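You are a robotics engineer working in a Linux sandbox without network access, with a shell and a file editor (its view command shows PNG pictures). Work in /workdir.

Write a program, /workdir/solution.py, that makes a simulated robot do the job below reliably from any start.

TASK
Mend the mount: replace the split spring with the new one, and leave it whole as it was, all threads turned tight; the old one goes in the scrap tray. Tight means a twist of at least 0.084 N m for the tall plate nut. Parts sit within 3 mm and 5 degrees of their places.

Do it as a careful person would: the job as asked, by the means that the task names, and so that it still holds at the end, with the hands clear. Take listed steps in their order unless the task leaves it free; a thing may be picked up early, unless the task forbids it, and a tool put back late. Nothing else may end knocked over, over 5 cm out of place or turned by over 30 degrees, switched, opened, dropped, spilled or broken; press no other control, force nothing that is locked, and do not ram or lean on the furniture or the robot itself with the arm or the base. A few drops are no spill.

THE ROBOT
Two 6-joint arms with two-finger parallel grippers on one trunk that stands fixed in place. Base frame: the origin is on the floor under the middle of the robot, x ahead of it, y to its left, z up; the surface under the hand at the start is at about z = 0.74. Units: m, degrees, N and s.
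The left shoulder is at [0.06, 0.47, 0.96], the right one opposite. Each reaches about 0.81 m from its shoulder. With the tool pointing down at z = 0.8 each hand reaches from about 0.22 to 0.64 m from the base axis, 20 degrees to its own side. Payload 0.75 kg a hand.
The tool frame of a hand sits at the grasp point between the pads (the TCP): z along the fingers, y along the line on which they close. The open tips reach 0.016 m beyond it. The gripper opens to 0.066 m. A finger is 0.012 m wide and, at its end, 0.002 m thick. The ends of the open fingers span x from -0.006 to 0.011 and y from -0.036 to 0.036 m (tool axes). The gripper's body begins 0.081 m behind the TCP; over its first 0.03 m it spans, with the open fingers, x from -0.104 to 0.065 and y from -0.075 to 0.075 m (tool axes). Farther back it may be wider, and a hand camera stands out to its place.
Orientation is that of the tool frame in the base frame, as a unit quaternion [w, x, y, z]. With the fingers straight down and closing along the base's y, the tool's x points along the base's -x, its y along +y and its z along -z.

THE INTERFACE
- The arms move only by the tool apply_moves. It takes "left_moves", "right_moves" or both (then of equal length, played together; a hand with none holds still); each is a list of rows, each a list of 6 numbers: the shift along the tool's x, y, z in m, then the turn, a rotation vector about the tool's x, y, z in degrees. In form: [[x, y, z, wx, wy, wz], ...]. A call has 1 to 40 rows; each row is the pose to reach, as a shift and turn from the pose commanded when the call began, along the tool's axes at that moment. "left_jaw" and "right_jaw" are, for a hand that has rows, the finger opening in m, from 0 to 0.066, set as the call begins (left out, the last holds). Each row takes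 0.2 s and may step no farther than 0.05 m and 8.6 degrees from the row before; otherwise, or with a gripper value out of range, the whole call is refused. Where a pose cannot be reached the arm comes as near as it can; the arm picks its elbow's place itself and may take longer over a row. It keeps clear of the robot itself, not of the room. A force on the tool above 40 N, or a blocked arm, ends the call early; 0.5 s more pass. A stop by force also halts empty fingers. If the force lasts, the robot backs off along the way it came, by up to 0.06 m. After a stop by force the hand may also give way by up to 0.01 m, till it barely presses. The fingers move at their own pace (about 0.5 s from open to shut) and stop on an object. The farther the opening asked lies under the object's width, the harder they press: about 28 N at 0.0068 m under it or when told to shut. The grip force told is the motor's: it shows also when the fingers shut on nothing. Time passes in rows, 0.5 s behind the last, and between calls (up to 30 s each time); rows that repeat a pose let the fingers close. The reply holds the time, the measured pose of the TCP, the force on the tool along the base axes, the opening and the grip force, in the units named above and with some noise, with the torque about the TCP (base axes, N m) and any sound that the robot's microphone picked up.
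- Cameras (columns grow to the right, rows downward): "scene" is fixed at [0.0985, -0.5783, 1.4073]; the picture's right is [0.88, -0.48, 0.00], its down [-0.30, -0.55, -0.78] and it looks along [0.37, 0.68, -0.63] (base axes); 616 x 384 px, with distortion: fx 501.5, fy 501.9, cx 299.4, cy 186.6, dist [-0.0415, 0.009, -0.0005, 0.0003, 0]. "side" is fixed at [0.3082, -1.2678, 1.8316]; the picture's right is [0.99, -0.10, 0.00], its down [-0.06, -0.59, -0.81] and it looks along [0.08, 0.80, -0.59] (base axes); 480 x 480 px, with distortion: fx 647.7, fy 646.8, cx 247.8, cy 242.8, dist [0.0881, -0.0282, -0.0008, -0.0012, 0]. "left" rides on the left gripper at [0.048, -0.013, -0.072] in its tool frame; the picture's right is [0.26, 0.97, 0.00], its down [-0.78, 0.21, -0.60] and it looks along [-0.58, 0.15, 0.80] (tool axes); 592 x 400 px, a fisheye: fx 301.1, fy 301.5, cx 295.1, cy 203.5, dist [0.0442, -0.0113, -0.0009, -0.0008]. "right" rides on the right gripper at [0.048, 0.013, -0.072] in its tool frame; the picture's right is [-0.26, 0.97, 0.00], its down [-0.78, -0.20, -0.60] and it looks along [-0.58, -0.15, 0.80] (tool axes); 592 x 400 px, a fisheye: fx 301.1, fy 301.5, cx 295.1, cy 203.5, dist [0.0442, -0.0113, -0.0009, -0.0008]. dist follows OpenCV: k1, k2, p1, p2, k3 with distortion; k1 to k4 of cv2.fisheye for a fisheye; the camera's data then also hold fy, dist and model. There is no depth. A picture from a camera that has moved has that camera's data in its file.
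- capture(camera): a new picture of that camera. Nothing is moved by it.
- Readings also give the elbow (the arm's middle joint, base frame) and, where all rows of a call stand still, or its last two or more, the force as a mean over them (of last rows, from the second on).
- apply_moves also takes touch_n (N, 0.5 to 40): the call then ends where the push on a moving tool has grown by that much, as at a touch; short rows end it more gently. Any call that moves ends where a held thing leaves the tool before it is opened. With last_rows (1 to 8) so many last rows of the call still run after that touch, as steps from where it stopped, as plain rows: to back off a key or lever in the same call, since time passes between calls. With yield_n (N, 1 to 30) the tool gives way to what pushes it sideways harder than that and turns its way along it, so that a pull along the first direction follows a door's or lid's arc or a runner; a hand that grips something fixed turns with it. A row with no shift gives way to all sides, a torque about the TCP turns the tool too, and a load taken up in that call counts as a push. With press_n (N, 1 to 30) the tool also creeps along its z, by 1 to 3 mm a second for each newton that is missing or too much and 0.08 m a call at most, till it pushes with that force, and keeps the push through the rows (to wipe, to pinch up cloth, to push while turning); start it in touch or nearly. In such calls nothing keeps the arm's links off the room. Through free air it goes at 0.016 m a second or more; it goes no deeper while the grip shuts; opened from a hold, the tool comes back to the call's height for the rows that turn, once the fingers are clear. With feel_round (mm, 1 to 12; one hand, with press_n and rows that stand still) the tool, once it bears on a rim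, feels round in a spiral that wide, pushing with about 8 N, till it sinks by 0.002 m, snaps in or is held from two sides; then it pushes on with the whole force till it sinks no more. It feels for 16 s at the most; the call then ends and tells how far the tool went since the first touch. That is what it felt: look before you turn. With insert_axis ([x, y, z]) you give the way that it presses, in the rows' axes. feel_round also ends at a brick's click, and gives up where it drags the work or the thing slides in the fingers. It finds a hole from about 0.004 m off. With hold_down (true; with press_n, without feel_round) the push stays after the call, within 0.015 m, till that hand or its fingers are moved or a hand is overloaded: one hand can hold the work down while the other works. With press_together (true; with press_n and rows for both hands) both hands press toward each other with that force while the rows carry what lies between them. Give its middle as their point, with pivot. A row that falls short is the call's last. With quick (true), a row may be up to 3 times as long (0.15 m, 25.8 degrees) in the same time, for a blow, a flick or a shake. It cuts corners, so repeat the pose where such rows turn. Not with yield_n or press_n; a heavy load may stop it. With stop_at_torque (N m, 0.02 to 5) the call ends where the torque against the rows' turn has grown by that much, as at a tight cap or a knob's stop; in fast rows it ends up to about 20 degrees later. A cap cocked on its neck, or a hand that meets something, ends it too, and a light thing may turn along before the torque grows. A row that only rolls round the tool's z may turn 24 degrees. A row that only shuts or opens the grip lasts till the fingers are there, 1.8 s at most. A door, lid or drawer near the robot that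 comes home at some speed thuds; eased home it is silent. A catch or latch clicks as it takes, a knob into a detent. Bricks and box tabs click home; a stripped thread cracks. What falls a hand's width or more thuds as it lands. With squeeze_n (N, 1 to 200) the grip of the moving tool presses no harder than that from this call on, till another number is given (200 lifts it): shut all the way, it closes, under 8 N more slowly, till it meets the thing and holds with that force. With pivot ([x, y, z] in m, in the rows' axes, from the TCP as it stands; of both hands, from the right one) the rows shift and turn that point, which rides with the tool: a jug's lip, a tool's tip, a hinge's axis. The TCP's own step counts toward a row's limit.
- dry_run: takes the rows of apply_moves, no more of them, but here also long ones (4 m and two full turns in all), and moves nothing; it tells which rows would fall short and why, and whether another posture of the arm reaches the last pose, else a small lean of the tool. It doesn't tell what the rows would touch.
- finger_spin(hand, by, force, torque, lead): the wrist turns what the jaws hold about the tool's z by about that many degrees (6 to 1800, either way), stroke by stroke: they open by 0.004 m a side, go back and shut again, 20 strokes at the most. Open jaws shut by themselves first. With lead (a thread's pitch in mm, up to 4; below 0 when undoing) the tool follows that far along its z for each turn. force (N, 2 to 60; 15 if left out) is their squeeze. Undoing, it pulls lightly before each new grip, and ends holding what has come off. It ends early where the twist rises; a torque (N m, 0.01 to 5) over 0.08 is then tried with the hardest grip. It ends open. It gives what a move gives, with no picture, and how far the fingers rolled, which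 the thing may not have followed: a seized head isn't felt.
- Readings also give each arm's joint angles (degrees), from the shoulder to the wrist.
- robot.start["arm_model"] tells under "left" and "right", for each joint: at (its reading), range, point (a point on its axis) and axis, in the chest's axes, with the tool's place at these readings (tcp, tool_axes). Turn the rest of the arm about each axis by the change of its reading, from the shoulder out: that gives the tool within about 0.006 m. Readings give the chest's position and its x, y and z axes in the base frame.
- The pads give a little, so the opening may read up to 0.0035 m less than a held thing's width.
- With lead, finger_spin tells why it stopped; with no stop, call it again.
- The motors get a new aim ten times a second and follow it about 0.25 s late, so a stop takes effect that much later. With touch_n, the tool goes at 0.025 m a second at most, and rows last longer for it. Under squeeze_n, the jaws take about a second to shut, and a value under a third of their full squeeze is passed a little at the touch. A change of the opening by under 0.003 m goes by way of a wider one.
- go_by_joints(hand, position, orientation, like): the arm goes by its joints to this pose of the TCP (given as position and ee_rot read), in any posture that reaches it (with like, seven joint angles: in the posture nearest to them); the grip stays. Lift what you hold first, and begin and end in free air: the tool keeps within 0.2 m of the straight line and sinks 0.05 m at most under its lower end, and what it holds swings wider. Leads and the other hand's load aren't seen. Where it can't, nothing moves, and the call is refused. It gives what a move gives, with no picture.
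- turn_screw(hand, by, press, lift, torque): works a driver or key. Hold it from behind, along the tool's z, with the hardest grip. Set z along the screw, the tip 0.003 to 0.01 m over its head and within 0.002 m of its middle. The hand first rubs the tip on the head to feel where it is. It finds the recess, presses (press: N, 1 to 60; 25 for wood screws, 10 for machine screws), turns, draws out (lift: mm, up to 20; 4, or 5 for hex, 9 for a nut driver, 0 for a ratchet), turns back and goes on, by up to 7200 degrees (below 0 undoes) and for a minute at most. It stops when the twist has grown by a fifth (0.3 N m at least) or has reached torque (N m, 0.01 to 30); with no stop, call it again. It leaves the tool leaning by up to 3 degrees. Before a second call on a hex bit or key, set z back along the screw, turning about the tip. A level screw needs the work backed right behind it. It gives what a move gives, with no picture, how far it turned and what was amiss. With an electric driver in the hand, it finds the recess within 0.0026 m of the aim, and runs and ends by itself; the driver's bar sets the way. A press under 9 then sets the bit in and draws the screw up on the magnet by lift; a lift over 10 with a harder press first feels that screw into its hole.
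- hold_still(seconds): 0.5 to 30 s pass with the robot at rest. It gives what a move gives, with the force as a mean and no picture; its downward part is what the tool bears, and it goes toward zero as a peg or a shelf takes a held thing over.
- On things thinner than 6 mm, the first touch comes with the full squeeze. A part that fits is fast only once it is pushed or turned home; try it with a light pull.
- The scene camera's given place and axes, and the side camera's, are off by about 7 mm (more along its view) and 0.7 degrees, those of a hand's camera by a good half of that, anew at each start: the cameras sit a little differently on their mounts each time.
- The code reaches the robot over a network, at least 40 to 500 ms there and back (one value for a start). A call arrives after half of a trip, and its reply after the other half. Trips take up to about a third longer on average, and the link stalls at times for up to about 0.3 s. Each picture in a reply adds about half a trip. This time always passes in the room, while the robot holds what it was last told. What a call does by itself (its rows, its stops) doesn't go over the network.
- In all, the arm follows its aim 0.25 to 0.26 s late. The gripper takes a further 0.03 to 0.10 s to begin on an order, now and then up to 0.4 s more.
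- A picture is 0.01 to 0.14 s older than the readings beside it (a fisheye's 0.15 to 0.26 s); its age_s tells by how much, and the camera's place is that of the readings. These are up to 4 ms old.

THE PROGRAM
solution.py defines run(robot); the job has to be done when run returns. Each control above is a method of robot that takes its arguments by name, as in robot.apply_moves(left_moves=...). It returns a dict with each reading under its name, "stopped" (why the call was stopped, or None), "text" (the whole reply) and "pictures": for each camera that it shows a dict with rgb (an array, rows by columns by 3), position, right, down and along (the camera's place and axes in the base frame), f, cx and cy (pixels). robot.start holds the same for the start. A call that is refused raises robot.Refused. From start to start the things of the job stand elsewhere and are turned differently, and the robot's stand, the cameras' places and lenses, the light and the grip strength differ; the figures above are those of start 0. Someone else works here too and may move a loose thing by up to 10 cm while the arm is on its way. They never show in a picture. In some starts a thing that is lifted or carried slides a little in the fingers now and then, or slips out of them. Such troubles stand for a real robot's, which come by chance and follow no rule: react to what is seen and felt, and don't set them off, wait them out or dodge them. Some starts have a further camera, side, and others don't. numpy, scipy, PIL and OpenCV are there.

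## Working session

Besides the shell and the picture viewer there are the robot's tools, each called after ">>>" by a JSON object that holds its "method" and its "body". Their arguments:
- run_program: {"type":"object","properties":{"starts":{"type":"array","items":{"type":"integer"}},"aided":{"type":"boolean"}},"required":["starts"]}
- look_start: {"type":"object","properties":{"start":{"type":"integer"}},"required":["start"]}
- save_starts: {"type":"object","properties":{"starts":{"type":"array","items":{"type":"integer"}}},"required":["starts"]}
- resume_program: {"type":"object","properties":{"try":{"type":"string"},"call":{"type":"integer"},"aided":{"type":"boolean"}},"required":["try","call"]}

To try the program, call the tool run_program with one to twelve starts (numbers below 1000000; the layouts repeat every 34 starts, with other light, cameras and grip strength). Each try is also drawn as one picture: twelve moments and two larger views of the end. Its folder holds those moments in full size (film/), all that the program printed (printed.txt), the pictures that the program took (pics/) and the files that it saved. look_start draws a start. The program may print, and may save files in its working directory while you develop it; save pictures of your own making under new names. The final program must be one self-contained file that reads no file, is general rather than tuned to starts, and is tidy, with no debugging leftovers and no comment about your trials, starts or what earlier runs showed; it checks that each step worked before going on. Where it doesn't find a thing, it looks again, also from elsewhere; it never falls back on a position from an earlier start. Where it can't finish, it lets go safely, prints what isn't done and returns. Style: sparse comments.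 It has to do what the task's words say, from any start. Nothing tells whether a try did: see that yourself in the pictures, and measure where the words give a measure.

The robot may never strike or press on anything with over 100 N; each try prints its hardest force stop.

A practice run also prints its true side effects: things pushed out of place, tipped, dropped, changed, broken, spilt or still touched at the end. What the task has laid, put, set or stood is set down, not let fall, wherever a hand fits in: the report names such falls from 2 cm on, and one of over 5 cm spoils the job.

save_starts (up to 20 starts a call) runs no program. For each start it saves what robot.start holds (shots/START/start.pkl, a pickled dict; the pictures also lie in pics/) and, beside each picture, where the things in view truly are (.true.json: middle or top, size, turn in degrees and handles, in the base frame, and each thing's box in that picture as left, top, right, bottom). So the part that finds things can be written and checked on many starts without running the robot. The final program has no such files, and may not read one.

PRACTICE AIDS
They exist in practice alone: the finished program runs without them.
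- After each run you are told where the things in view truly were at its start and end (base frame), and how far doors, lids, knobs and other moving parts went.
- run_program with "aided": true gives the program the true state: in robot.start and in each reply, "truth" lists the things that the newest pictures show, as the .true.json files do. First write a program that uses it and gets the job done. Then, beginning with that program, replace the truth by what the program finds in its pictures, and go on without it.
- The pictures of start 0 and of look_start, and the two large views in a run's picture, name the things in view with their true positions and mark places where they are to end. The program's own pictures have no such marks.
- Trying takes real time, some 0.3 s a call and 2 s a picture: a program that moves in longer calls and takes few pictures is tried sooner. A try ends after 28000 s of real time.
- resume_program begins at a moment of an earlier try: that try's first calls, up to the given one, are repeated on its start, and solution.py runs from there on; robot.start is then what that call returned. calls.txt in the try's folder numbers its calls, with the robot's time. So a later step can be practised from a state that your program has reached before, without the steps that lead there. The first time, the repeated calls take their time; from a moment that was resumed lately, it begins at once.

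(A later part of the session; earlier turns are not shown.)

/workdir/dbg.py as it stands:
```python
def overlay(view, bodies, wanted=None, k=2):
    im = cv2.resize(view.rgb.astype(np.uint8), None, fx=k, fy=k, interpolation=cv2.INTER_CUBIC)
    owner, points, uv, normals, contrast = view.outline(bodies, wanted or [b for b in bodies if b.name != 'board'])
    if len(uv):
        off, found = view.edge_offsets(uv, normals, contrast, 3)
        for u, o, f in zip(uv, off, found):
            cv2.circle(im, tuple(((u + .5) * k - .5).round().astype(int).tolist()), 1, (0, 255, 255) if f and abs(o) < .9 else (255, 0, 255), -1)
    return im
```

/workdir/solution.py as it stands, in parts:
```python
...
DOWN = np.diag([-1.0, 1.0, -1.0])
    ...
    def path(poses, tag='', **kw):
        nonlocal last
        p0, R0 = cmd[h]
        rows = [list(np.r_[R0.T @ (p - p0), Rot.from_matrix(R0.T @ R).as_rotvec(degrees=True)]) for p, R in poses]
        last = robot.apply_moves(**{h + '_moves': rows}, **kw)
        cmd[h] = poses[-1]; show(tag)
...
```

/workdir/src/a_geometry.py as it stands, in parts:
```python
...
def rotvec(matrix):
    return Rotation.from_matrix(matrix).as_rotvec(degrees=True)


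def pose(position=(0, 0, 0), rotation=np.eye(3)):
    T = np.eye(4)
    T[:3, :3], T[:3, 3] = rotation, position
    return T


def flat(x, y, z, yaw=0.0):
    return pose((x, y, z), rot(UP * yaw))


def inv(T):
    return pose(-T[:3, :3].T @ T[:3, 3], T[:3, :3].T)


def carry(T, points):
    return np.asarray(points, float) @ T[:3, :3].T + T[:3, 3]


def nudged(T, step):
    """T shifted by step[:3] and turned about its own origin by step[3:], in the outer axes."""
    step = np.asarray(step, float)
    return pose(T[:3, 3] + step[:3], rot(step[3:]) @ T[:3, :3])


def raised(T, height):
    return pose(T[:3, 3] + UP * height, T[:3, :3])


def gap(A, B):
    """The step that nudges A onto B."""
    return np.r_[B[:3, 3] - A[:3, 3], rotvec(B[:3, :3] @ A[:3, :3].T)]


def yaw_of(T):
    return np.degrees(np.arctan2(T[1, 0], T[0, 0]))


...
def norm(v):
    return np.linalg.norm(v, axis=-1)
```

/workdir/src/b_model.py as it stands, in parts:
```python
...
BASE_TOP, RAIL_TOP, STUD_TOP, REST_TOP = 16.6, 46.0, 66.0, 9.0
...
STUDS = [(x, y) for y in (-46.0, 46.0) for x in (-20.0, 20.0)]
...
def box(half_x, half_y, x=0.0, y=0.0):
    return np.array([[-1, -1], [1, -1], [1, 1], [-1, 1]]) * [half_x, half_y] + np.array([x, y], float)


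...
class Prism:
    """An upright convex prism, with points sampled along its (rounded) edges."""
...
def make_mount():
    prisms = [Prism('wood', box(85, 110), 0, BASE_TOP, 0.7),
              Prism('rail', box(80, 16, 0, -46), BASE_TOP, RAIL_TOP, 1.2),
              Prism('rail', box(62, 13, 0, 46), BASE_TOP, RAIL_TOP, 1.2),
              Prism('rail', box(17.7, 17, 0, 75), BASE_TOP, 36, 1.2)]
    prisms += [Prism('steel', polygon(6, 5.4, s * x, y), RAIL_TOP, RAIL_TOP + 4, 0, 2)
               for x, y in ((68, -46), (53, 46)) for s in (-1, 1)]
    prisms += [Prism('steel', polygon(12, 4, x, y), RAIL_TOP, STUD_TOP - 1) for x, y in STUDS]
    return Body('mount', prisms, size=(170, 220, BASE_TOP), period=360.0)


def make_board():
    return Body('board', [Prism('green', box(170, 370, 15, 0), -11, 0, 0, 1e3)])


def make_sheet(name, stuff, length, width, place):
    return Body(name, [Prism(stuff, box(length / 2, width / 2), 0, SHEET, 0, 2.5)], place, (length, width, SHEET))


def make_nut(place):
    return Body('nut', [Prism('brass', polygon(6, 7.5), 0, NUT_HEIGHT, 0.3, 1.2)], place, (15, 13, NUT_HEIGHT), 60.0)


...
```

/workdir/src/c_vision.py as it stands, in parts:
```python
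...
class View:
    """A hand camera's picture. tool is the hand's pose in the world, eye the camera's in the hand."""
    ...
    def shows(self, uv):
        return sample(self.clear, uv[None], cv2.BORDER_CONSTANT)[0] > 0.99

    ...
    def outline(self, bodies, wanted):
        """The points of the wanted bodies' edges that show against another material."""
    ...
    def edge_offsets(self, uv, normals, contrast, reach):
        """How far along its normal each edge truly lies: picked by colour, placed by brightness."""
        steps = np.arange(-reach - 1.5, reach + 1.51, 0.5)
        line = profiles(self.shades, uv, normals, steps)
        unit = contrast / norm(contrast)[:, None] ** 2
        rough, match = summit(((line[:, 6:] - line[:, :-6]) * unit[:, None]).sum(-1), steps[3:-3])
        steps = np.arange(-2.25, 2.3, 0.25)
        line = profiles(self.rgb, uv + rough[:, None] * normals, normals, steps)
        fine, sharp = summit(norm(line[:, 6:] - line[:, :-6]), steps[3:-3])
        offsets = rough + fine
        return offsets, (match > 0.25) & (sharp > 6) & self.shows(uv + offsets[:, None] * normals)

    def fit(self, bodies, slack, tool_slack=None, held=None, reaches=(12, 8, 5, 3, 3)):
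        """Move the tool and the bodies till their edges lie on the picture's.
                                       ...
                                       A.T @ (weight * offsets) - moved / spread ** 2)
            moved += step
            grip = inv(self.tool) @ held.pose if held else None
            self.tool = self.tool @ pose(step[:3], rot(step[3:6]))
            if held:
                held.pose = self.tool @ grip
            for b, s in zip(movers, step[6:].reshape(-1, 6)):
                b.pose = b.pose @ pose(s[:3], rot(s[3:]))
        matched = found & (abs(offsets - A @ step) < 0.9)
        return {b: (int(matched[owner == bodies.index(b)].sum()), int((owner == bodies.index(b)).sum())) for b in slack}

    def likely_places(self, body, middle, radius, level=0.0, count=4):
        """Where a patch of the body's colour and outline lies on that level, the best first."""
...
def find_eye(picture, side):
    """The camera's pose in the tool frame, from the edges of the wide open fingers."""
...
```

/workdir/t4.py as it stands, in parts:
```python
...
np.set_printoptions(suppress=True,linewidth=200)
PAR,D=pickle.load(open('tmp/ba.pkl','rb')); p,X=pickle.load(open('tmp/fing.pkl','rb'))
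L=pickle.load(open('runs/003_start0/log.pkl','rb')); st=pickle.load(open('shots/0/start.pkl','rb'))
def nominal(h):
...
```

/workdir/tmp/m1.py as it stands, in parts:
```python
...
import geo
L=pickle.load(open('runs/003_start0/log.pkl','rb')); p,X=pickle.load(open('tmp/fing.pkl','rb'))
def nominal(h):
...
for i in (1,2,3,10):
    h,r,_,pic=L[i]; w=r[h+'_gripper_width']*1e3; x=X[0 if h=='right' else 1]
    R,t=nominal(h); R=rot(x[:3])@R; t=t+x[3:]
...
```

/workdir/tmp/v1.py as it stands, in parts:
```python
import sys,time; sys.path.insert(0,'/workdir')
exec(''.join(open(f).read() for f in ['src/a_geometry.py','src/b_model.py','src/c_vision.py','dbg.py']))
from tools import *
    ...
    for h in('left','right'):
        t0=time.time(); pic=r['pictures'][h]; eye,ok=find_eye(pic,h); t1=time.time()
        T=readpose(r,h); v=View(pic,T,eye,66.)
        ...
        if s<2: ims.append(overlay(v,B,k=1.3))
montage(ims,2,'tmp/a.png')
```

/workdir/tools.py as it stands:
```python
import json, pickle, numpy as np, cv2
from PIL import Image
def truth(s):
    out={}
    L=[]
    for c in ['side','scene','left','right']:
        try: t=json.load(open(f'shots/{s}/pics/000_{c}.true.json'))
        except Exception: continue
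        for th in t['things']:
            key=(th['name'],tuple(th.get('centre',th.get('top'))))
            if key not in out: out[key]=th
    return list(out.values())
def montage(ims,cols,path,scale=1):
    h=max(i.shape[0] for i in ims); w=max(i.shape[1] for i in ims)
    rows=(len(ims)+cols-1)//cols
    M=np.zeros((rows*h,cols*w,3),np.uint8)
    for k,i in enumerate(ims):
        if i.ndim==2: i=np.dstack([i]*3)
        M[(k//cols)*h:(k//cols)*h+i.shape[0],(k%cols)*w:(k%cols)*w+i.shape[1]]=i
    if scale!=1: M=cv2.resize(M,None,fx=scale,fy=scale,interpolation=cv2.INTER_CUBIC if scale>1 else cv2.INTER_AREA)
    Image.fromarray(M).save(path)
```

```bash
cd /workdir && cat > tmp/v2.py <<'EOF'
import sys,time; sys.path.insert(0,'/workdir')
exec(''.join(open(f).read() for f in ['src/a_geometry.py','src/b_model.py','src/c_vision.py','dbg.py']))
from tools import *
np.set_printoptions(suppress=True,linewidth=200,precision=2)
PAR,D=pickle.load(open('tmp/ba.pkl','rb'))
L=pickle.load(open('runs/003_start0/log.pkl','rb')); st=pickle.load(open('shots/0/start.pkl','rb'))
eyes={h:find_eye(st['pictures'][h],h)[0] for h in('left','right')}
ims=[]
for i,(pic,R,t,_) in enumerate(D[:19]):
    h=L[i][0] if i<13 else ('left','right')[(i-13)%2]; w=L[i][1][h+'_gripper_width']*1e3 if i<13 else 66
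    eye=eyes[h] if i<13 else find_eye(pic,h)[0]
    T=pose(t,R)@inv(eye); v=View(pic,T,eye,w)
    mount=make_mount(); board=make_board()
    old=make_sheet('old','steel',123,58,flat(0,0,46,90)); plates=[make_sheet('plate','steel',58,24,flat(0,y,52)) for y in(-46,46)]
    nuts=[make_nut(flat(x,y,58)) for x,y in STUDS]; B=[board,mount,old]+plates+nuts
    q=v.fit(B,{b:None for b in B[1:]},[10,10,10,2,2,2])
    owner, points, uv, normals, contrast = v.outline(B,B[1:]); off,found=v.edge_offsets(uv,normals,contrast,3)
    print(i,list(q.values()),gap(T,v.tool),'found %.2f'%found.mean(),'med %.2f mad %.2f'%(np.median(off[found]),np.median(abs(off[found]))))
    if i in(1,4,10,15): ims.append(overlay(v,B,k=1.5))
montage(ims,2,'tmp/a.png')
EOF
python tmp/v2.py
```

```text
0 [(274, 339), (25, 87), (8, 8), (3, 3), (47, 55), (41, 54), (38, 43), (0, 0)] [ 0.15  0.37  1.23 -0.22  0.23 -0.04] found 0.82 med -0.06 mad 0.21
1 [(196, 255), (52, 88), (8, 10), (2, 6), (14, 34), (45, 53), (45, 52), (0, 0)] [-0.04  0.01  0.49 -0.06  0.09  0.  ] found 0.79 med -0.07 mad 0.16
2 [(144, 201), (45, 76), (4, 5), (9, 14), (11, 26), (27, 34), (45, 52), (12, 17)] [-0.03 -0.14  0.3   0.03  0.09 -0.  ] found 0.76 med -0.05 mad 0.19
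3 [(99, 150), (19, 58), (0, 0), (9, 14), (12, 28), (0, 0), (44, 52), (15, 20)] [ 0.03 -0.08  0.32 -0.01  0.21 -0.06] found 0.70 med -0.03 mad 0.19
4 [(137, 165), (84, 86), (15, 26), (23, 32), (2, 25), (35, 53), (39, 52), (16, 17)] [-0.2  -0.05  0.39 -0.04 -0.02 -0.01] found 0.85 med -0.07 mad 0.25
5 [(150, 240), (69, 114), (5, 8), (15, 20), (30, 58), (41, 56), (44, 58), (49, 52)] [-0.15 -0.12  0.66 -0.13  0.11 -0.03] found 0.75 med -0.10 mad 0.23
6 [(129, 313), (22, 94), (7, 8), (2, 36), (40, 62), (41, 55), (16, 61), (21, 50)] [-0.22 -2.84  1.86 -0.17  0.09 -0.27] found 0.60 med -0.09 mad 0.48
7 [(105, 257), (21, 86), (0, 1), (1, 20), (36, 61), (37, 51), (16, 37), (0, 0)] [-0.19 -3.3   1.34 -0.14  0.27 -0.3 ] found 0.64 med -0.04 mad 0.38
8 [(2, 20), (0, 0), (0, 0), (0, 0), (0, 0), (0, 0), (0, 0), (0, 0)] [ 0.   -0.65 -0.62 -0.09  0.09 -0.1 ] found 0.10 med -0.00 mad 0.09
9 [(262, 377), (46, 95), (7, 9), (8, 8), (41, 52), (0, 0), (28, 34), (34, 52)] [-0.06 -0.29  0.82  0.16  0.11  0.12] found 0.75 med -0.05 mad 0.19
10 [(234, 324), (54, 95), (2, 6), (8, 10), (47, 52), (0, 0), (32, 52), (47, 53)] [-0.15 -0.19  0.49  0.14  0.07  0.1 ] found 0.77 med -0.07 mad 0.20
11 [(217, 296), (79, 102), (24, 30), (15, 19), (46, 55), (51, 62), (8, 26), (24, 59)] [-0.07 -0.02  0.32  0.08  0.03  0.05] found 0.83 med -0.05 mad 0.27
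12 [(237, 403), (87, 95), (16, 41), (23, 26), (35, 51), (33, 49), (39, 54), (29, 55)] [ 0.17  1.98  0.24 -0.11  0.05 -0.07] found 0.75 med -0.01 mad 0.24
13 [(147, 389), (51, 59), (0, 0), (5, 7), (0, 0), (0, 0), (21, 29), (41, 66)] [-0.59  0.17  0.99  0.03  0.02  0.05] found 0.57 med -0.02 mad 0.28
14 [(228, 285), (55, 69), (4, 11), (0, 0), (40, 70), (47, 69), (0, 0), (0, 0)] [-0.97  1.3   2.88 -0.29  0.11 -0.1 ] found 0.87 med -0.04 mad 0.24
15 [(125, 324), (18, 69), (18, 24), (0, 1), (33, 56), (24, 56), (44, 66), (0, 0)] [ 0.25  0.89  1.27  0.    0.18 -0.06] found 0.56 med -0.11 mad 0.32
16 [(123, 267), (0, 0), (0, 0), (0, 0), (0, 0), (0, 0), (0, 0), (0, 0)] [-0.95 -0.35  0.86  0.09  0.05 -0.2 ] found 0.52 med -0.02 mad 0.13
17 [(218, 401), (53, 115), (16, 26), (10, 16), (30, 56), (20, 45), (8, 70), (36, 70)] [-1.25 -0.38  0.22  0.03 -0.14  0.22] found 0.56 med -0.09 mad 0.29
18 [(200, 367), (91, 131), (5, 16), (15, 34), (14, 58), (36, 66), (37, 53), (28, 54)] [ 0.42 -0.02  0.99 -0.05  0.16 -0.04] found 0.65 med -0.11 mad 0.30
```

View /workdir/tmp/a.png

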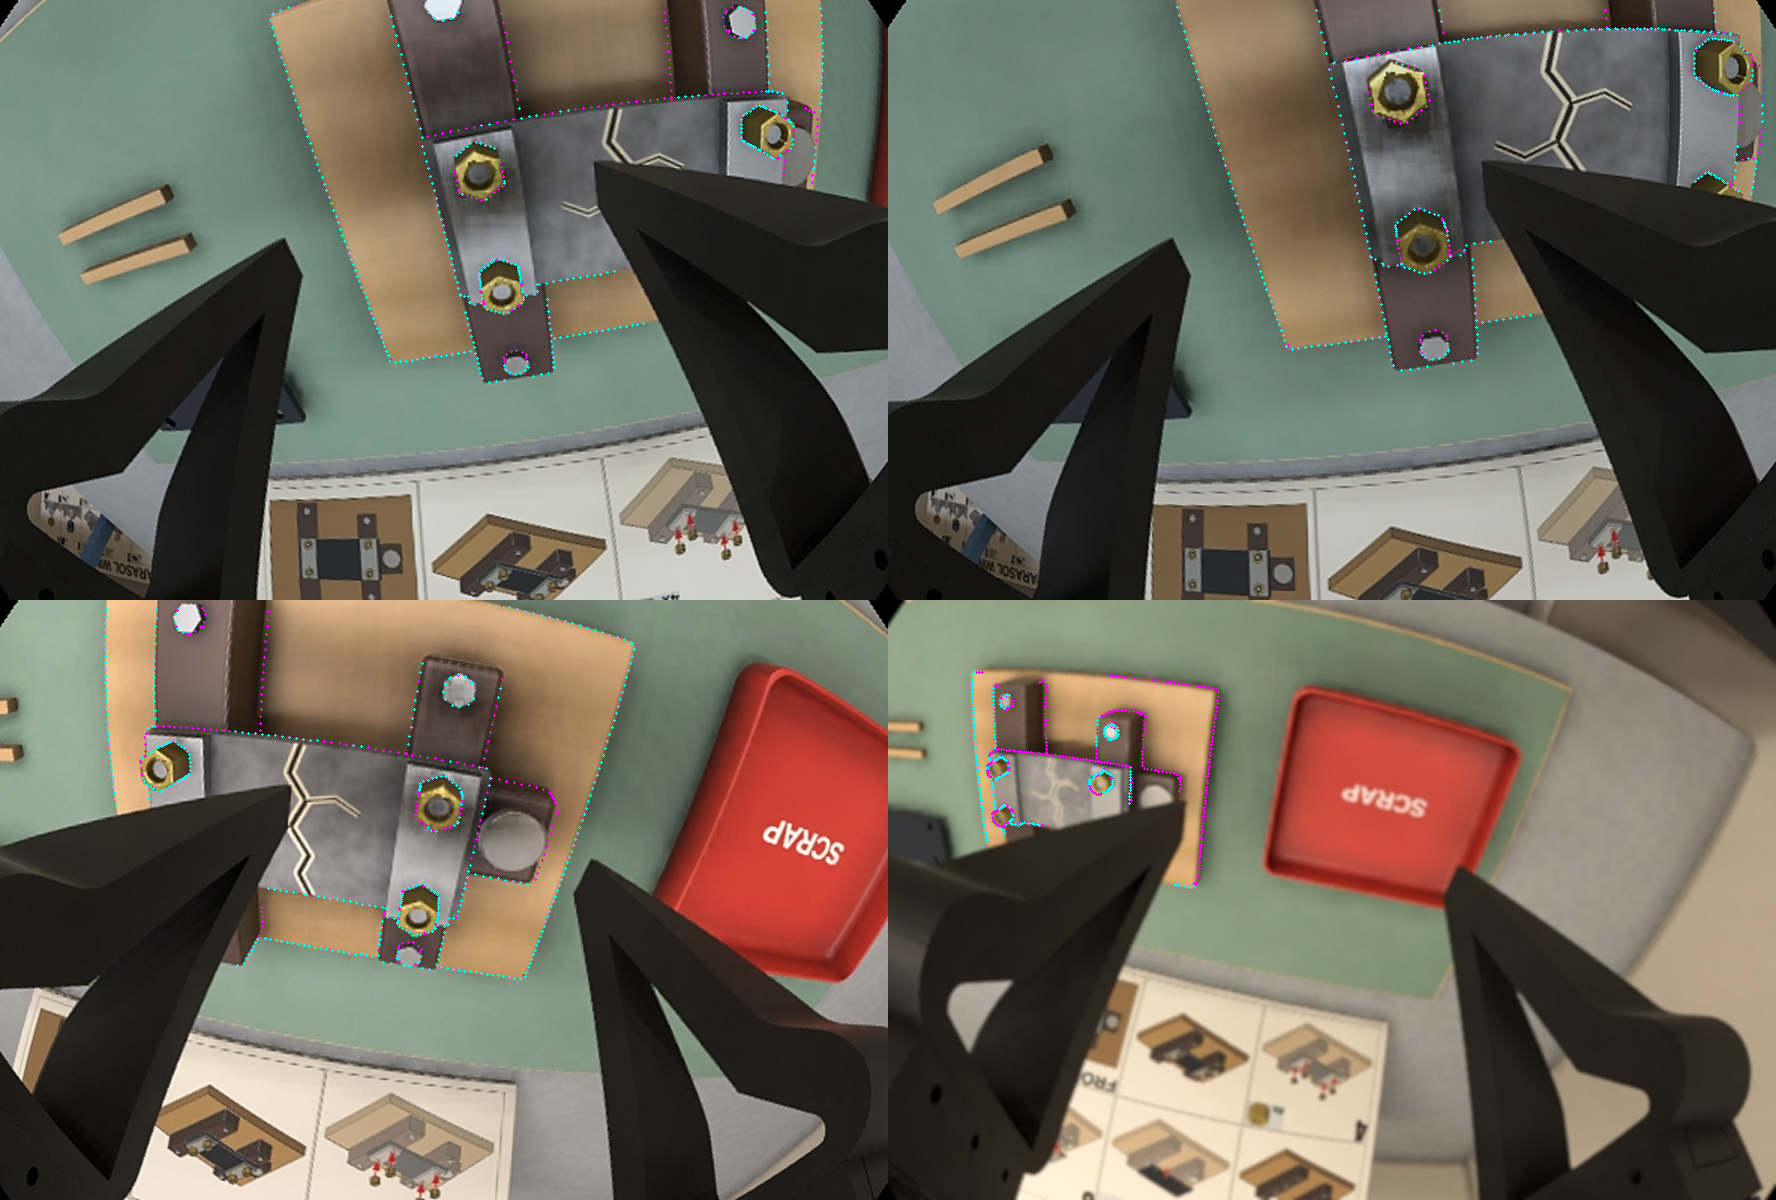

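```bash
cd /workdir && python t4.py | head -13 | sed 's/.*q \[/q [/' && python - <<'EOF'
s=open('src/c_vision.py').read()
s=s.replace('''        """How far along its normal each edge truly lies: picked by colour, placed by brightness."""''','''        """How far along its normal each edge truly lies, and how much that counts.

        The edge is picked by colour, and placed by brightness where that shows a sharp step.
        """''')
s=s.replace('''        offsets = rough + fine
        return offsets, (match > 0.25) & (sharp > 6) & self.shows(uv + offsets[:, None] * normals)
''','''        offsets = rough + fine * (sharp > 6)
        found = (match > 0.25) & self.shows(uv + offsets[:, None] * normals)
        return offsets, found * np.where(sharp > 6, 1.0, min(1.0, (reach / 10) ** 2))
''')
s=s.replace("matched = found & (abs(offsets - A @ step) < 0.9)","matched = (found > 0) & (abs(offsets - A @ step) < 1.5)")
open('src/c_vision.py','w').write(s)
s=open('src/b_model.py').read()
s=s.replace("Prism('wood', box(85, 110), 0, BASE_TOP, 0.7)","Prism('wood', box(84.5, 109.3), 0, BASE_TOP)")
s=s.replace("box(80, 16, 0, -46), BASE_TOP, RAIL_TOP, 1.2","box(79.8, 15.8, 0, -46), BASE_TOP, RAIL_TOP, 1.0").replace("box(62, 13, 0, 46), BASE_TOP, RAIL_TOP, 1.2","box(61.8, 12.8, 0, 46), BASE_TOP, RAIL_TOP, 1.0").replace("BASE_TOP, 36, 1.2","BASE_TOP, 36.4, 1.0")
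open('src/b_model.py','w').write(s)
EOF
sed -i 's/if f and abs(o) < .9/if f > .5 and abs(o) < .9/' dbg.py; python tmp/v1.py | awk '{print}' | sed 's/eye \[[^]]*\] [0-9.]*//' | cut -c1-130 | awk 'NR%1==0' | grep right
```

```text
q [-0.9   1.21 -1.9   0.44  2.65 -2.46] fkerr [-0.4  0.3 -0.4]
q [-0.92  1.87 -3.36  0.51  3.59 -2.48] fkerr [ 0.2 -0.1 -0.1]
q [-0.95  1.91 -3.5   0.61  3.71 -2.38] fkerr [-0.2 -0.1 -0.5]
q [-0.99  2.13 -3.85  0.69  3.98 -2.57] fkerr [-0.   0.2 -0.1]
q [-0.86  1.5   0.39  0.47  3.6  -2.44] fkerr [ 0.   0.3 -0.2]
q [-0.95  1.62 -2.83  0.6   3.28 -2.41] fkerr [-0.2  0.1 -0.2]
q [-0.69  1.87 -3.26  0.73  3.77 -2.32] fkerr [0.3 0.  0.2]
q [-0.68  1.74 -3.1   0.75  3.75 -2.24] fkerr [ 0.2  0.  -0.1]
q [-0.91  1.09 -1.71  0.54  2.8  -2.23] fkerr [0.1 0.  0.3]
q [-1.27 -0.47  0.96  2.96 -0.07 -6.48] fkerr [ 0.  -0.4 -0.2]
q [-1.3  -0.31  0.73  2.92  0.08 -6.55] fkerr [ 0.2  0.3 -0.2]
q [-1.28 -0.01  0.16  3.1   0.62 -6.43] fkerr [-0.1  0.1  0.3]
q [-1.58  0.14 -0.24  3.3   0.92 -6.75] fkerr [-0.7 -0.  -0.6]
0 right  [(336, 344), (245, 383), (88, 542), (85, 540)] dp [ 2.29 -5.58 -0.58] [-1.7   1.57  1.63] t 0.6 0.3 1.2
1 right  [(297, 329), (248, 347), (44, 463), (37, 490)] dp [-0.19 -7.28 -1.55] [-0.67  2.54  0.79] t 0.5 0.5 1.1
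2 right  [(294, 450), (134, 316), (122, 332), (105, 415)] dp [ 1.95  0.64 -0.57] [-3.03 -3.4   1.8 ] t 0.6 0.6 1.4
3 right  [(323, 396), (212, 561), (202, 415), (84, 407)] dp [-2.41  0.48 -0.23] [ 0.38 -0.41 -0.24] t 0.3 0.4 1.5
4 right  [(310, 381), (188, 392), (17, 251), (16, 232)] dp [-0.16  1.17 -0.09] [-0.18 -1.46  0.77] t 0.4 0.4 0.9
5 right  [(285, 417), (172, 445), (161, 409), (132, 402)] dp [-1.68 -0.83  0.5 ] [ 0.99  1.52 -0.55] t 0.4 0.4 1.2
6 right  [(331, 378), (241, 416), (79, 541), (73, 542)] dp [ 2.33 -2.44  0.31] [-1.54 -1.5   2.03] t 0.4 0.4 1.3
7 right  [(298, 386), (216, 388), (144, 463), (113, 448)] dp [ 0.2   0.2  -5.05] [-2.31 -2.8   1.44] t 0.4 0.5 1.4
8 right  [(166, 350), (101, 291), (96, 285), (61, 291)] dp [-35.82 543.75 -44.71] [ -3.5   -2.42 -92.44] t 0.6 0.5 1.5
9 right  [(362, 461), (194, 458), (25, 307), (23, 285)] dp [-1.89  1.33 -1.2 ] [ 0.74 -0.56 -1.99] t 0.8 0.5 1.4
10 right  [(287, 339), (182, 399), (146, 373), (141, 361)] dp [-2.71  5.28 -0.12] [ 0.7  -2.43  0.68] t 0.5 0.5 1.5
11 right  [(327, 384), (234, 406), (70, 511), (47, 487)] dp [ 2.25 -3.43 -0.93] [-1.99 -0.87  1.38] t 0.5 0.5 1.5
12 right  [(302, 480), (170, 464), (21, 202), (16, 229)] dp [-1.91 -0.12  2.93] [ 2.45  1.49 -0.21] t 0.5 0.4 1.4
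13 right  [(314, 454), (217, 453), (53, 274), (48, 296)] dp [-1.4   1.05 -1.05] [ 0.39 -0.24  1.7 ] t 0.6 0.5 1.4
14 right  [(293, 400), (223, 537), (214, 543), (158, 425)] dp [-5.53  0.11  1.15] [ 2.18  0.57 -2.65] t 0.6 0.5 1.7
15 right  [(72, 251), (62, 222), (61, 248), (30, 205)] dp [113.31  -5.7   -0.18] [-3.08  4.81  5.32] t 0.6 0.5 1.2
16 right  [(324, 376), (203, 413), (145, 465), (94, 466)] dp [-4.42  6.84  0.42] [ 1.91 -2.    0.23] t 0.5 0.5 1.7
17 right  [(295, 479), (199, 452), (30, 490), (30, 479)] dp [-7.13 -1.08  1.58] [4.   3.74 1.61] t 0.6 0.5 1.2
18 right  [(328, 434), (212, 597), (192, 419), (71, 438)] dp [ 2.03  0.09 -0.08] [-2.07 -2.83 -0.71] t 0.5 0.6 2.1
19 right  [(335, 456), (200, 463), (73, 553), (68, 541)] dp [-3.9  -0.19 -3.49] [0.81 0.66 2.34] t 0.6 0.5 1.7
20 right  [(259, 390), (188, 521), (182, 515), (81, 391)] dp [-1.1   9.74 -0.68] [-0.28 -4.45  4.38] t 0.4 0.5 1.8
21 right  [(252, 404), (187, 365), (153, 410), (128, 377)] dp [ 1.54 -1.9  -0.32] [-1.75 -0.72  0.33] t 0.5 0.5 1.4
22 right  [(271, 348), (193, 366), (171, 567), (163, 537)] dp [ 1.09  3.7  -0.  ] [-0.69 -2.19  3.58] t 0.8 0.6 1.6
23 right  [(167, 525), (97, 342), (86, 263), (83, 236)] dp [-112.1   597.6    61.84] [  9.83  -1.38 -87.62] t 0.7 0.6 1.6
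24 right  [(301, 361), (196, 396), (57, 542), (57, 532)] dp [ 1.81  1.56 -1.75] [-1.14 -2.9   2.63] t 0.6 0.6 1.8
25 right  [(286, 419), (200, 410), (32, 234), (22, 218)] dp [-1.4  -3.68  3.36] [ 1.16  2.79 -0.31] t 0.7 0.6 1.4
26 right  [(281, 452), (217, 592), (179, 407), (92, 475)] dp [-3.91  6.38  0.68] [ 0.86 -2.39 -0.68] t 0.7 0.6 1.9
27 right  [(427, 499), (255, 483), (204, 558), (84, 392)] dp [-1.93  1.01 -0.24] [ 1.15  0.23 -0.5 ] t 0.5 0.6 1.9
28 right  [(275, 424), (185, 399), (37, 473), (36, 455)] dp [-2.18 -0.47  1.81] [ 2.17  1.8  -2.11] t 0.6 0.5 1.8
29 right  [(347, 519), (219, 502), (25, 275), (16, 309)] dp [-3.39 -1.73  2.71] [2.27 1.91 0.35] t 0.7 0.6 1.4
30 right  [(126, 351), (84, 305), (74, 376), (62, 307)] dp [132.02 515.75 -23.86] [   2.86   -7.81 -178.66] t 0.6 0.5 1.8
31 right  [(291, 454), (198, 444), (31, 228), (20, 231)] dp [  1.88 -11.29   1.59] [0.03 4.09 3.06] t 0.7 0.7 1.2
32 right  [(110, 237), (91, 278), (77, 251), (56, 275)] dp [-129.61  134.08   20.53] [ -1.23   9.55 -85.55] t 0.7 0.5 1.3
33 right  [(301, 418), (168, 554), (156, 422), (97, 370)] dp [ 2.18 -9.86  3.95] [-1.59  2.49 -3.3 ] t 0.6 0.5 2.0
```

```bash
cd /workdir && cat > src/d_arm.py <<'EOF'
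# ---------------------------------------------------------------- one arm

JOINTS = [0, 1, 3, 4, 5, 6]
PLAY = np.array([0.3, 1.85, 1.3, 0.35, 0.6, 0.3])      # what a joint's command gains before it overcomes friction
JITTER = np.array([0.03, 0.03, 0.15, 0.04, 0.05, 0.05])
SAG = np.array([0.0, 1.2, 0.5, 0.0, 0.0, 0.0])
STRETCH = 600.0                                        # shoulder to wrist, with the elbow still a little bent


class Arm:
    """Moves a hand to poses in the world, allowing for friction and for the errors of its readings."""

    def __init__(self, robot, side):
        self.robot, self.side = robot, side
        model, chest = robot.start['arm_model'][side], np.array(robot.start['chest position'])
        self.zero = np.array(model['at'])[JOINTS]
        self.points = (np.array(model['point'])[JOINTS] + chest) * 1e3
        self.axes = np.array(model['axis'])[JOINTS]
        self.axes /= norm(self.axes)[:, None]
        self.first = pose((np.array(model['tcp']) + chest) * 1e3,
                          Rotation.from_matrix(np.transpose(model['tool_axes'])).as_matrix())
        self.hand_length = norm(self.first[:3, 3] - self.points[4])
        self.note(robot.start)
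        self.command, self.taken = self.q - SAG, PLAY / 2
        self.eye, self.held, self.grip = None, None, None
        self.pairs, self.heading, self.anchor = [], np.eye(3), (np.eye(4), np.eye(4))

    def forward(self, q):
        """The tool's pose by the readings at these joint angles, and its rates per degree."""
        T, points, axes = np.eye(4), [], []
        for point, axis, angle in zip(self.points, self.axes, q - self.zero):
            points.append(carry(T, point))
            axes.append(T[:3, :3] @ axis)
            R = rot(axis * angle)
            T = T @ pose(point - R @ point, R)
        T = T @ self.first
        return T, np.hstack([np.radians(np.cross(axes, T[:3, 3] - points)), axes]).T

    def solve(self, target, q):
        weight = np.array([1, 1, 1, 0.7, 0.7, 0.7])
        for _ in range(20):
            T, J = self.forward(q)
            A, error = J * weight[:, None], gap(T, target) * weight
            step = np.linalg.solve(A.T @ A + 1e-4 * np.eye(6), A.T @ error)
            if q[2] + step[2] < 16:
                step = np.linalg.lstsq(A * [1, 1, 0, 1, 1, 1], error, rcond=None)[0]
                step[2] = 16 - q[2]
            q = q + step * min(1.0, 15 / (abs(step).max() + 1e-9))
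            if abs(step).max() < 0.005:
                break
        return q

    def note(self, reply):
        """Take in the readings of a reply."""
        self.reply = reply
        w, x, y, z = reply[self.side + '_ee_rot']
        self.reading = pose(np.array(reply[self.side + '_position']) * 1e3, Rotation.from_quat([x, y, z, w]).as_matrix())
        self.opening = reply[self.side + '_gripper_width'] * 1e3
        q = np.array(reply[self.side + '_joint angles'])[JOINTS]
        T, J = self.forward(q)
        weight = 1 / np.array([0.1, 0.1, 0.1, 0.06, 0.06, 0.06])
        A = J * weight[:, None]
        self.q = q + np.linalg.solve(A.T @ A + np.eye(6) / 0.05 ** 2, A.T @ (gap(T, self.reading) * weight))

    def to_world(self, T):
        read, seen = self.anchor
        return pose(seen[:3, 3] + self.heading @ (T[:3, 3] - read[:3, 3]), seen[:3, :3] @ read[:3, :3].T @ T[:3, :3])

    def to_reading(self, T):
        read, seen = self.anchor
        return pose(read[:3, 3] + self.heading.T @ (T[:3, 3] - seen[:3, 3]), read[:3, :3] @ seen[:3, :3].T @ T[:3, :3])

    @property
    def tool(self):
        return self.to_world(self.reading)

    def seen_at(self, tool, by_mount=True):
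        """Tie the readings to the pose that a picture has shown."""
        self.anchor = (self.reading, tool)
        if by_mount and all(norm(tool[:2, 3] - b) > 30 for _, b in self.pairs):
            self.pairs.append((self.reading[:2, 3], tool[:2, 3]))
        if self.pairs:
            read, seen = (np.array(side) @ [1, 1j] for side in zip(*self.pairs))
            turn = np.vdot(read - read.mean(), seen - seen.mean())
            turn += 3000 * np.exp(1j * np.radians(yaw_of(tool @ inv(self.reading))))
            self.heading = rot(UP * np.degrees(np.angle(turn)))

    def stretch(self, tool):
        """How far the wrist would be from the shoulder."""
        return norm(carry(self.to_reading(tool), (0, 0, -self.hand_length)) - self.points[1])

    def send(self, commands, jaw=None, **options):
        """Play joint commands, a row each. Returns why the arm stopped, if it did."""
        if jaw is not None:
            options[self.side + '_jaw'] = jaw / 1e3
        for k in range(0, len(commands), 40):
            origin = inv(self.forward(self.command)[0])
            steps = [origin @ self.forward(c)[0] for c in commands[k:k + 40]]
            rows = [np.r_[T[:3, 3] / 1e3, rotvec(T[:3, :3])].tolist() for T in steps]
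            self.note(self.robot.apply_moves(**{self.side + '_moves': rows}, **options))
            for c in commands[k:k + 40]:
                self.command, self.taken = c, np.clip(self.taken + c - self.command, 0, PLAY)
            if self.reply['stopped']:
                self.guess_command()
                return self.reply['stopped']

    def guess_command(self):
        self.command = self.q - SAG + self.taken - PLAY / 2

    def move(self, *targets, pace=25.0, **options):
        """Go through the targets along straight lines, by pace mm a row."""
        T, q, taken, commands = self.tool, self.q, self.taken, []
        base = self.command - self.q - self.taken
        for target in targets:
            way = gap(T, target)
            n = int(max(norm(way[:3]) / pace, norm(way[3:]) / 5.5)) + 1
            for k in range(1, n + 1):
                aim = self.solve(self.to_reading(nudged(T, way * k / n)), q)
                q, taken = aim, np.clip(taken + 6 * (aim - q), 0, PLAY)
                commands.append(base + q + taken)
            T = target
        return self.send(commands, **options)

    def trim(self, target, **options):
        """One small step to the target, by those joints that will follow it most surely."""
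        weight = np.array([1, 1, 0.6, 0.3, 0.3, 0.5])
        A = self.forward(self.q)[1] * weight[:, None]
        error = gap(self.reading, self.to_reading(target)) * weight
        choices = []
        for used in np.ndindex(*[2] * 6):
            step = np.linalg.lstsq(A * used, error, rcond=None)[0] * used
            play = np.where(step > 0, PLAY - self.taken, -self.taken) * used
            doubt = norm(A.T) * (JITTER * used + 0.25 * abs(play) + 0.05 * abs(step))
            choices.append((norm(A @ step - error) ** 2 + norm(doubt) ** 2, step, play))
        _, step, play = min(choices, key=lambda c: c[0])
        n = int(norm(error[:3]) / 4) + 1
        before, taken = self.q, self.taken
        stopped = self.send([self.command + 0.9 * play + step * (k + 1) / n for k in range(n)], **options)
        went = self.q - before
        self.taken = np.where(abs(went) > 0.08, (went > 0) * PLAY, np.clip(taken + 0.9 * play + step, 0, PLAY))
        return stopped

    def resync(self):
        """Make the commanded pose known again; the hand must be in free air."""
        T = self.forward(self.command)[0]
        x, y, z, w = Rotation.from_matrix(T[:3, :3]).as_quat()
        self.note(self.robot.go_by_joints(hand=self.side, position=(T[:3, 3] / 1e3).tolist(), orientation=[w, x, y, z],
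                                          like=self.reply[self.side + '_joint angles']))
        self.taken = np.clip(self.command - self.q + SAG + PLAY / 2, 0, PLAY)

    def jaws(self, opening, rows=1, **options):
        self.send([self.command] * rows, jaw=opening, **options)

    def view(self):
        picture = self.robot.capture(camera=self.side)['pictures'][self.side]
        if self.held:
            self.held.pose = self.tool @ self.grip
        return View(picture, self.tool, self.eye, self.opening)


EOF
cat > src/e_job.py <<'EOF'
# ---------------------------------------------------------------- the job

ON_STUD = [1e-3, 1e-3, 0.3, 1e-3, 1e-3, 10]
ON_STUDS = [0.7, 0.7, 0.1, 1e-3, 1e-3, 1]
LOOSE = [3, 3, 1e-3, 1e-3, 1e-3, 6]


def good(score, least=25, share=0.5):
    return score[0] >= least and score[0] >= share * score[1]


class Job:
    def __init__(self, robot):
        self.robot = robot
        self.left, self.right = Arm(robot, 'left'), Arm(robot, 'right')
        self.board, self.mount = make_board(), make_mount()
        self.old = make_sheet('split spring', 'steel', 123, 58, flat(0, 0, RAIL_TOP, 90))
        self.plates = [make_sheet('plate', 'steel', 58, 24, flat(0, y, RAIL_TOP + SHEET)) for y in (-46, 46)]
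        self.nuts = [make_nut(flat(x, y, RAIL_TOP + 2 * SHEET)) for x, y in STUDS]
        self.parts = {self.old: ON_STUDS, **{p: ON_STUDS for p in self.plates}, **{n: ON_STUD for n in self.nuts}}

    @property
    def bodies(self):
        return [self.board, self.mount, *self.parts]

    def find_mount(self, arm, view):
        """Look for the mount anywhere on the table, and tie the arm's readings to it."""
        fits = []
        for place in view.likely_places(self.mount, (450, 0), 320, 750.0, 3):
            for turn in (0, 180):
                view.tool = inv(place @ flat(0, 0, 0, turn)) @ arm.reading
                score = view.fit(self.bodies, dict.fromkeys(self.bodies[1:]), [40, 40, 40, 8, 8, 8], arm.held,
                                 (16, 14, 10, 6, 4, 3, 3))
                if good(score[self.mount], 150, 0.58):
                    fits.append((score[self.mount][0], view.tool))
        if fits:
            arm.pairs = []
            arm.seen_at(max(fits, key=lambda f: f[0])[1])
        return bool(fits)

    def look(self, arm):
        """Take a picture, and correct the arm's pose and that of the parts in view."""
        view = arm.view()
        before = {b: b.pose for b in self.parts}
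        slack = {self.mount: None, **{b: s for b, s in self.parts.items() if b is not arm.held}}
        score = view.fit(self.bodies, slack, [5, 5, 5, 1.5, 1.5, 1.5], arm.held)
        for b in before:
            if b is not arm.held and not good(score[b], 15):
                b.pose = before[b]
        if good(score[self.mount], 60):
            arm.seen_at(view.tool)
        return view, score


EOF
cat > dev.py <<'EOF'
import pickle, time
np.set_printoptions(suppress=True, linewidth=220, precision=2)
LOG = []
CUR = {}
class Spy:
    def __init__(s, robot): s.r = robot; s.start = robot.start; s.Refused = robot.Refused; s.n = 0
    def __getattr__(s, name):
        f = getattr(s.r, name)
        def g(**kw):
            r = f(**kw); s.n += 1
            LOG.append(('call', s.n, name, kw, {k: v for k, v in r.items() if k != 'pictures' or name == 'capture'}))
            if name != 'capture':
                extra = [l for l in r['text'].split('\n') if not l.startswith(('left_', 'right_', 'chest', 'time_s'))]
                if extra or r['stopped']: print('   #%d %s t=%s stopped=%s | %s' % (s.n, name, r.get('time_s'), r['stopped'], ' / '.join(extra)))
            return r
        return g
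def wrap_method(cls, name):
    def deco(f):
        old = getattr(cls, name)
        setattr(cls, name, lambda self, *a, **k: f(old, self, *a, **k))
    return deco
@wrap_method(Arm, 'send')
def _(old, arm, commands, **k):
    c0, q0, t0 = arm.command, arm.q, arm.taken
    r = old(arm, commands, **k)
    LOG.append(('send', arm.robot.n, arm.side, c0, q0, t0, np.array(commands), arm.q, arm.taken, r, k, arm.held.name if arm.held else None))
    return r
@wrap_method(Arm, 'trim')
def _(old, arm, target, **k):
    e0 = gap(target, arm.tool); c0, q0 = arm.command, arm.q
    r = old(arm, target, **k)
    print('  #%d trim' % arm.robot.n, e0[:3], '->', gap(target, arm.tool), 'dc', arm.command - c0, 'dq', arm.q - q0)
    return r
@wrap_method(Job, 'look')
def _(old, job, arm, *a, **k):
    T = arm.tool; t0 = time.process_time()
    r = old(job, arm, *a, **k); view, score = r
    print('  #%d look' % job.robot.n, arm.side, 'at', view.tool[:3, 3], 'corr', gap(T, view.tool), ' '.join('%d/%d' % s for s in score.values()), '%.1fs' % (time.process_time() - t0))
    LOG.append(('look', job.robot.n, arm.side, T, view.tool, arm.eye, arm.opening, [(b.name, b.pose) for b in job.parts], arm.grip))
    cv2.imwrite('look_%03d.jpg' % job.robot.n, overlay(view, job.bodies)[..., ::-1])
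    return r
def run(robot):
    try: experiment(Spy(robot))
    finally: pickle.dump((LOG, {k: v for k, v in robot.start.items()}), open('log.pkl', 'wb'))
EOF
cat > exp1.py <<'EOF'
def boot(job):
    for arm in (job.left, job.right):
        pic = job.robot.start['pictures'][arm.side]
        arm.eye, ok = find_eye(pic, arm.side)
        f = job.find_mount(arm, View(pic, arm.reading, arm.eye, arm.opening))
        print(arm.side, 'eye', ok, 'found', f, arm.tool[:3, 3])
        arm.resync()
def approach(job, arm, G, jaw):
    arm.move(raised(G, 70), raised(G, 45), jaw=66)
    job.look(arm)
    arm.move(raised(G, 22), pace=10, jaw=jaw)
    job.look(arm)
    for h in (12, 6, 2.5): arm.trim(raised(G, h))
    job.look(arm)
    arm.trim(raised(G, 1)); arm.trim(G)
    job.look(arm)
    print('ERR', gap(G, arm.tool), 'stretch', arm.stretch(G))
def experiment(robot):
    job = Job(robot); boot(job)
    L, R = job.left, job.right
    L.move(pose((-120, 230, 260), DOWN))
    arm = R; nut = job.nuts[0]
    G = nut.pose @ pose((0, 0, 17.6), DOWN)
    approach(job, arm, G, 22)
    for k in range(4):
        r = robot.finger_spin(hand=arm.side, by=-1800, lead=-1.25); arm.note(r)
        print('spin', gap(G, arm.tool), 'q', arm.q, 'open', arm.opening, r[arm.side + '_force'], r[arm.side + '_gripper_force'])
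        arm.guess_command()
        job.look(arm)
        if arm.opening < 15: break
    arm.held, arm.grip = nut, inv(arm.tool) @ raised(nut.pose, arm.tool[2, 3] - G[2, 3])
    arm.move(raised(arm.tool, 25), pace=5); job.look(arm)
    arm.resync(); job.look(arm)
    P = pose((-120, -40, 17.6), DOWN)
    arm.move(raised(P, 80), raised(P, 30)); job.look(arm)
    arm.move(raised(P, 10), pace=10); job.look(arm)
    arm.move(raised(P, -6), pace=2, touch_n=3); job.look(arm)
    print('down', gap(P, arm.tool), arm.reply[arm.side + '_force'])
    arm.jaws(24); nut.pose = flat(-120, -40, 0); arm.held = None; job.parts[nut] = LOOSE
    job.look(arm)
    arm.move(raised(arm.tool, 30), pace=8); job.look(arm)
    print(nut.pose)
EOF
cat > mk.sh <<'EOF'
#!/bin/bash
cd /workdir; cat src/*.py dbg.py dev.py "$@" > solution.py; python -c "import ast;ast.parse(open('solution.py').read())"
EOF
chmod +x mk.sh; ./mk.sh exp1.py
```

```text
(no output)
```

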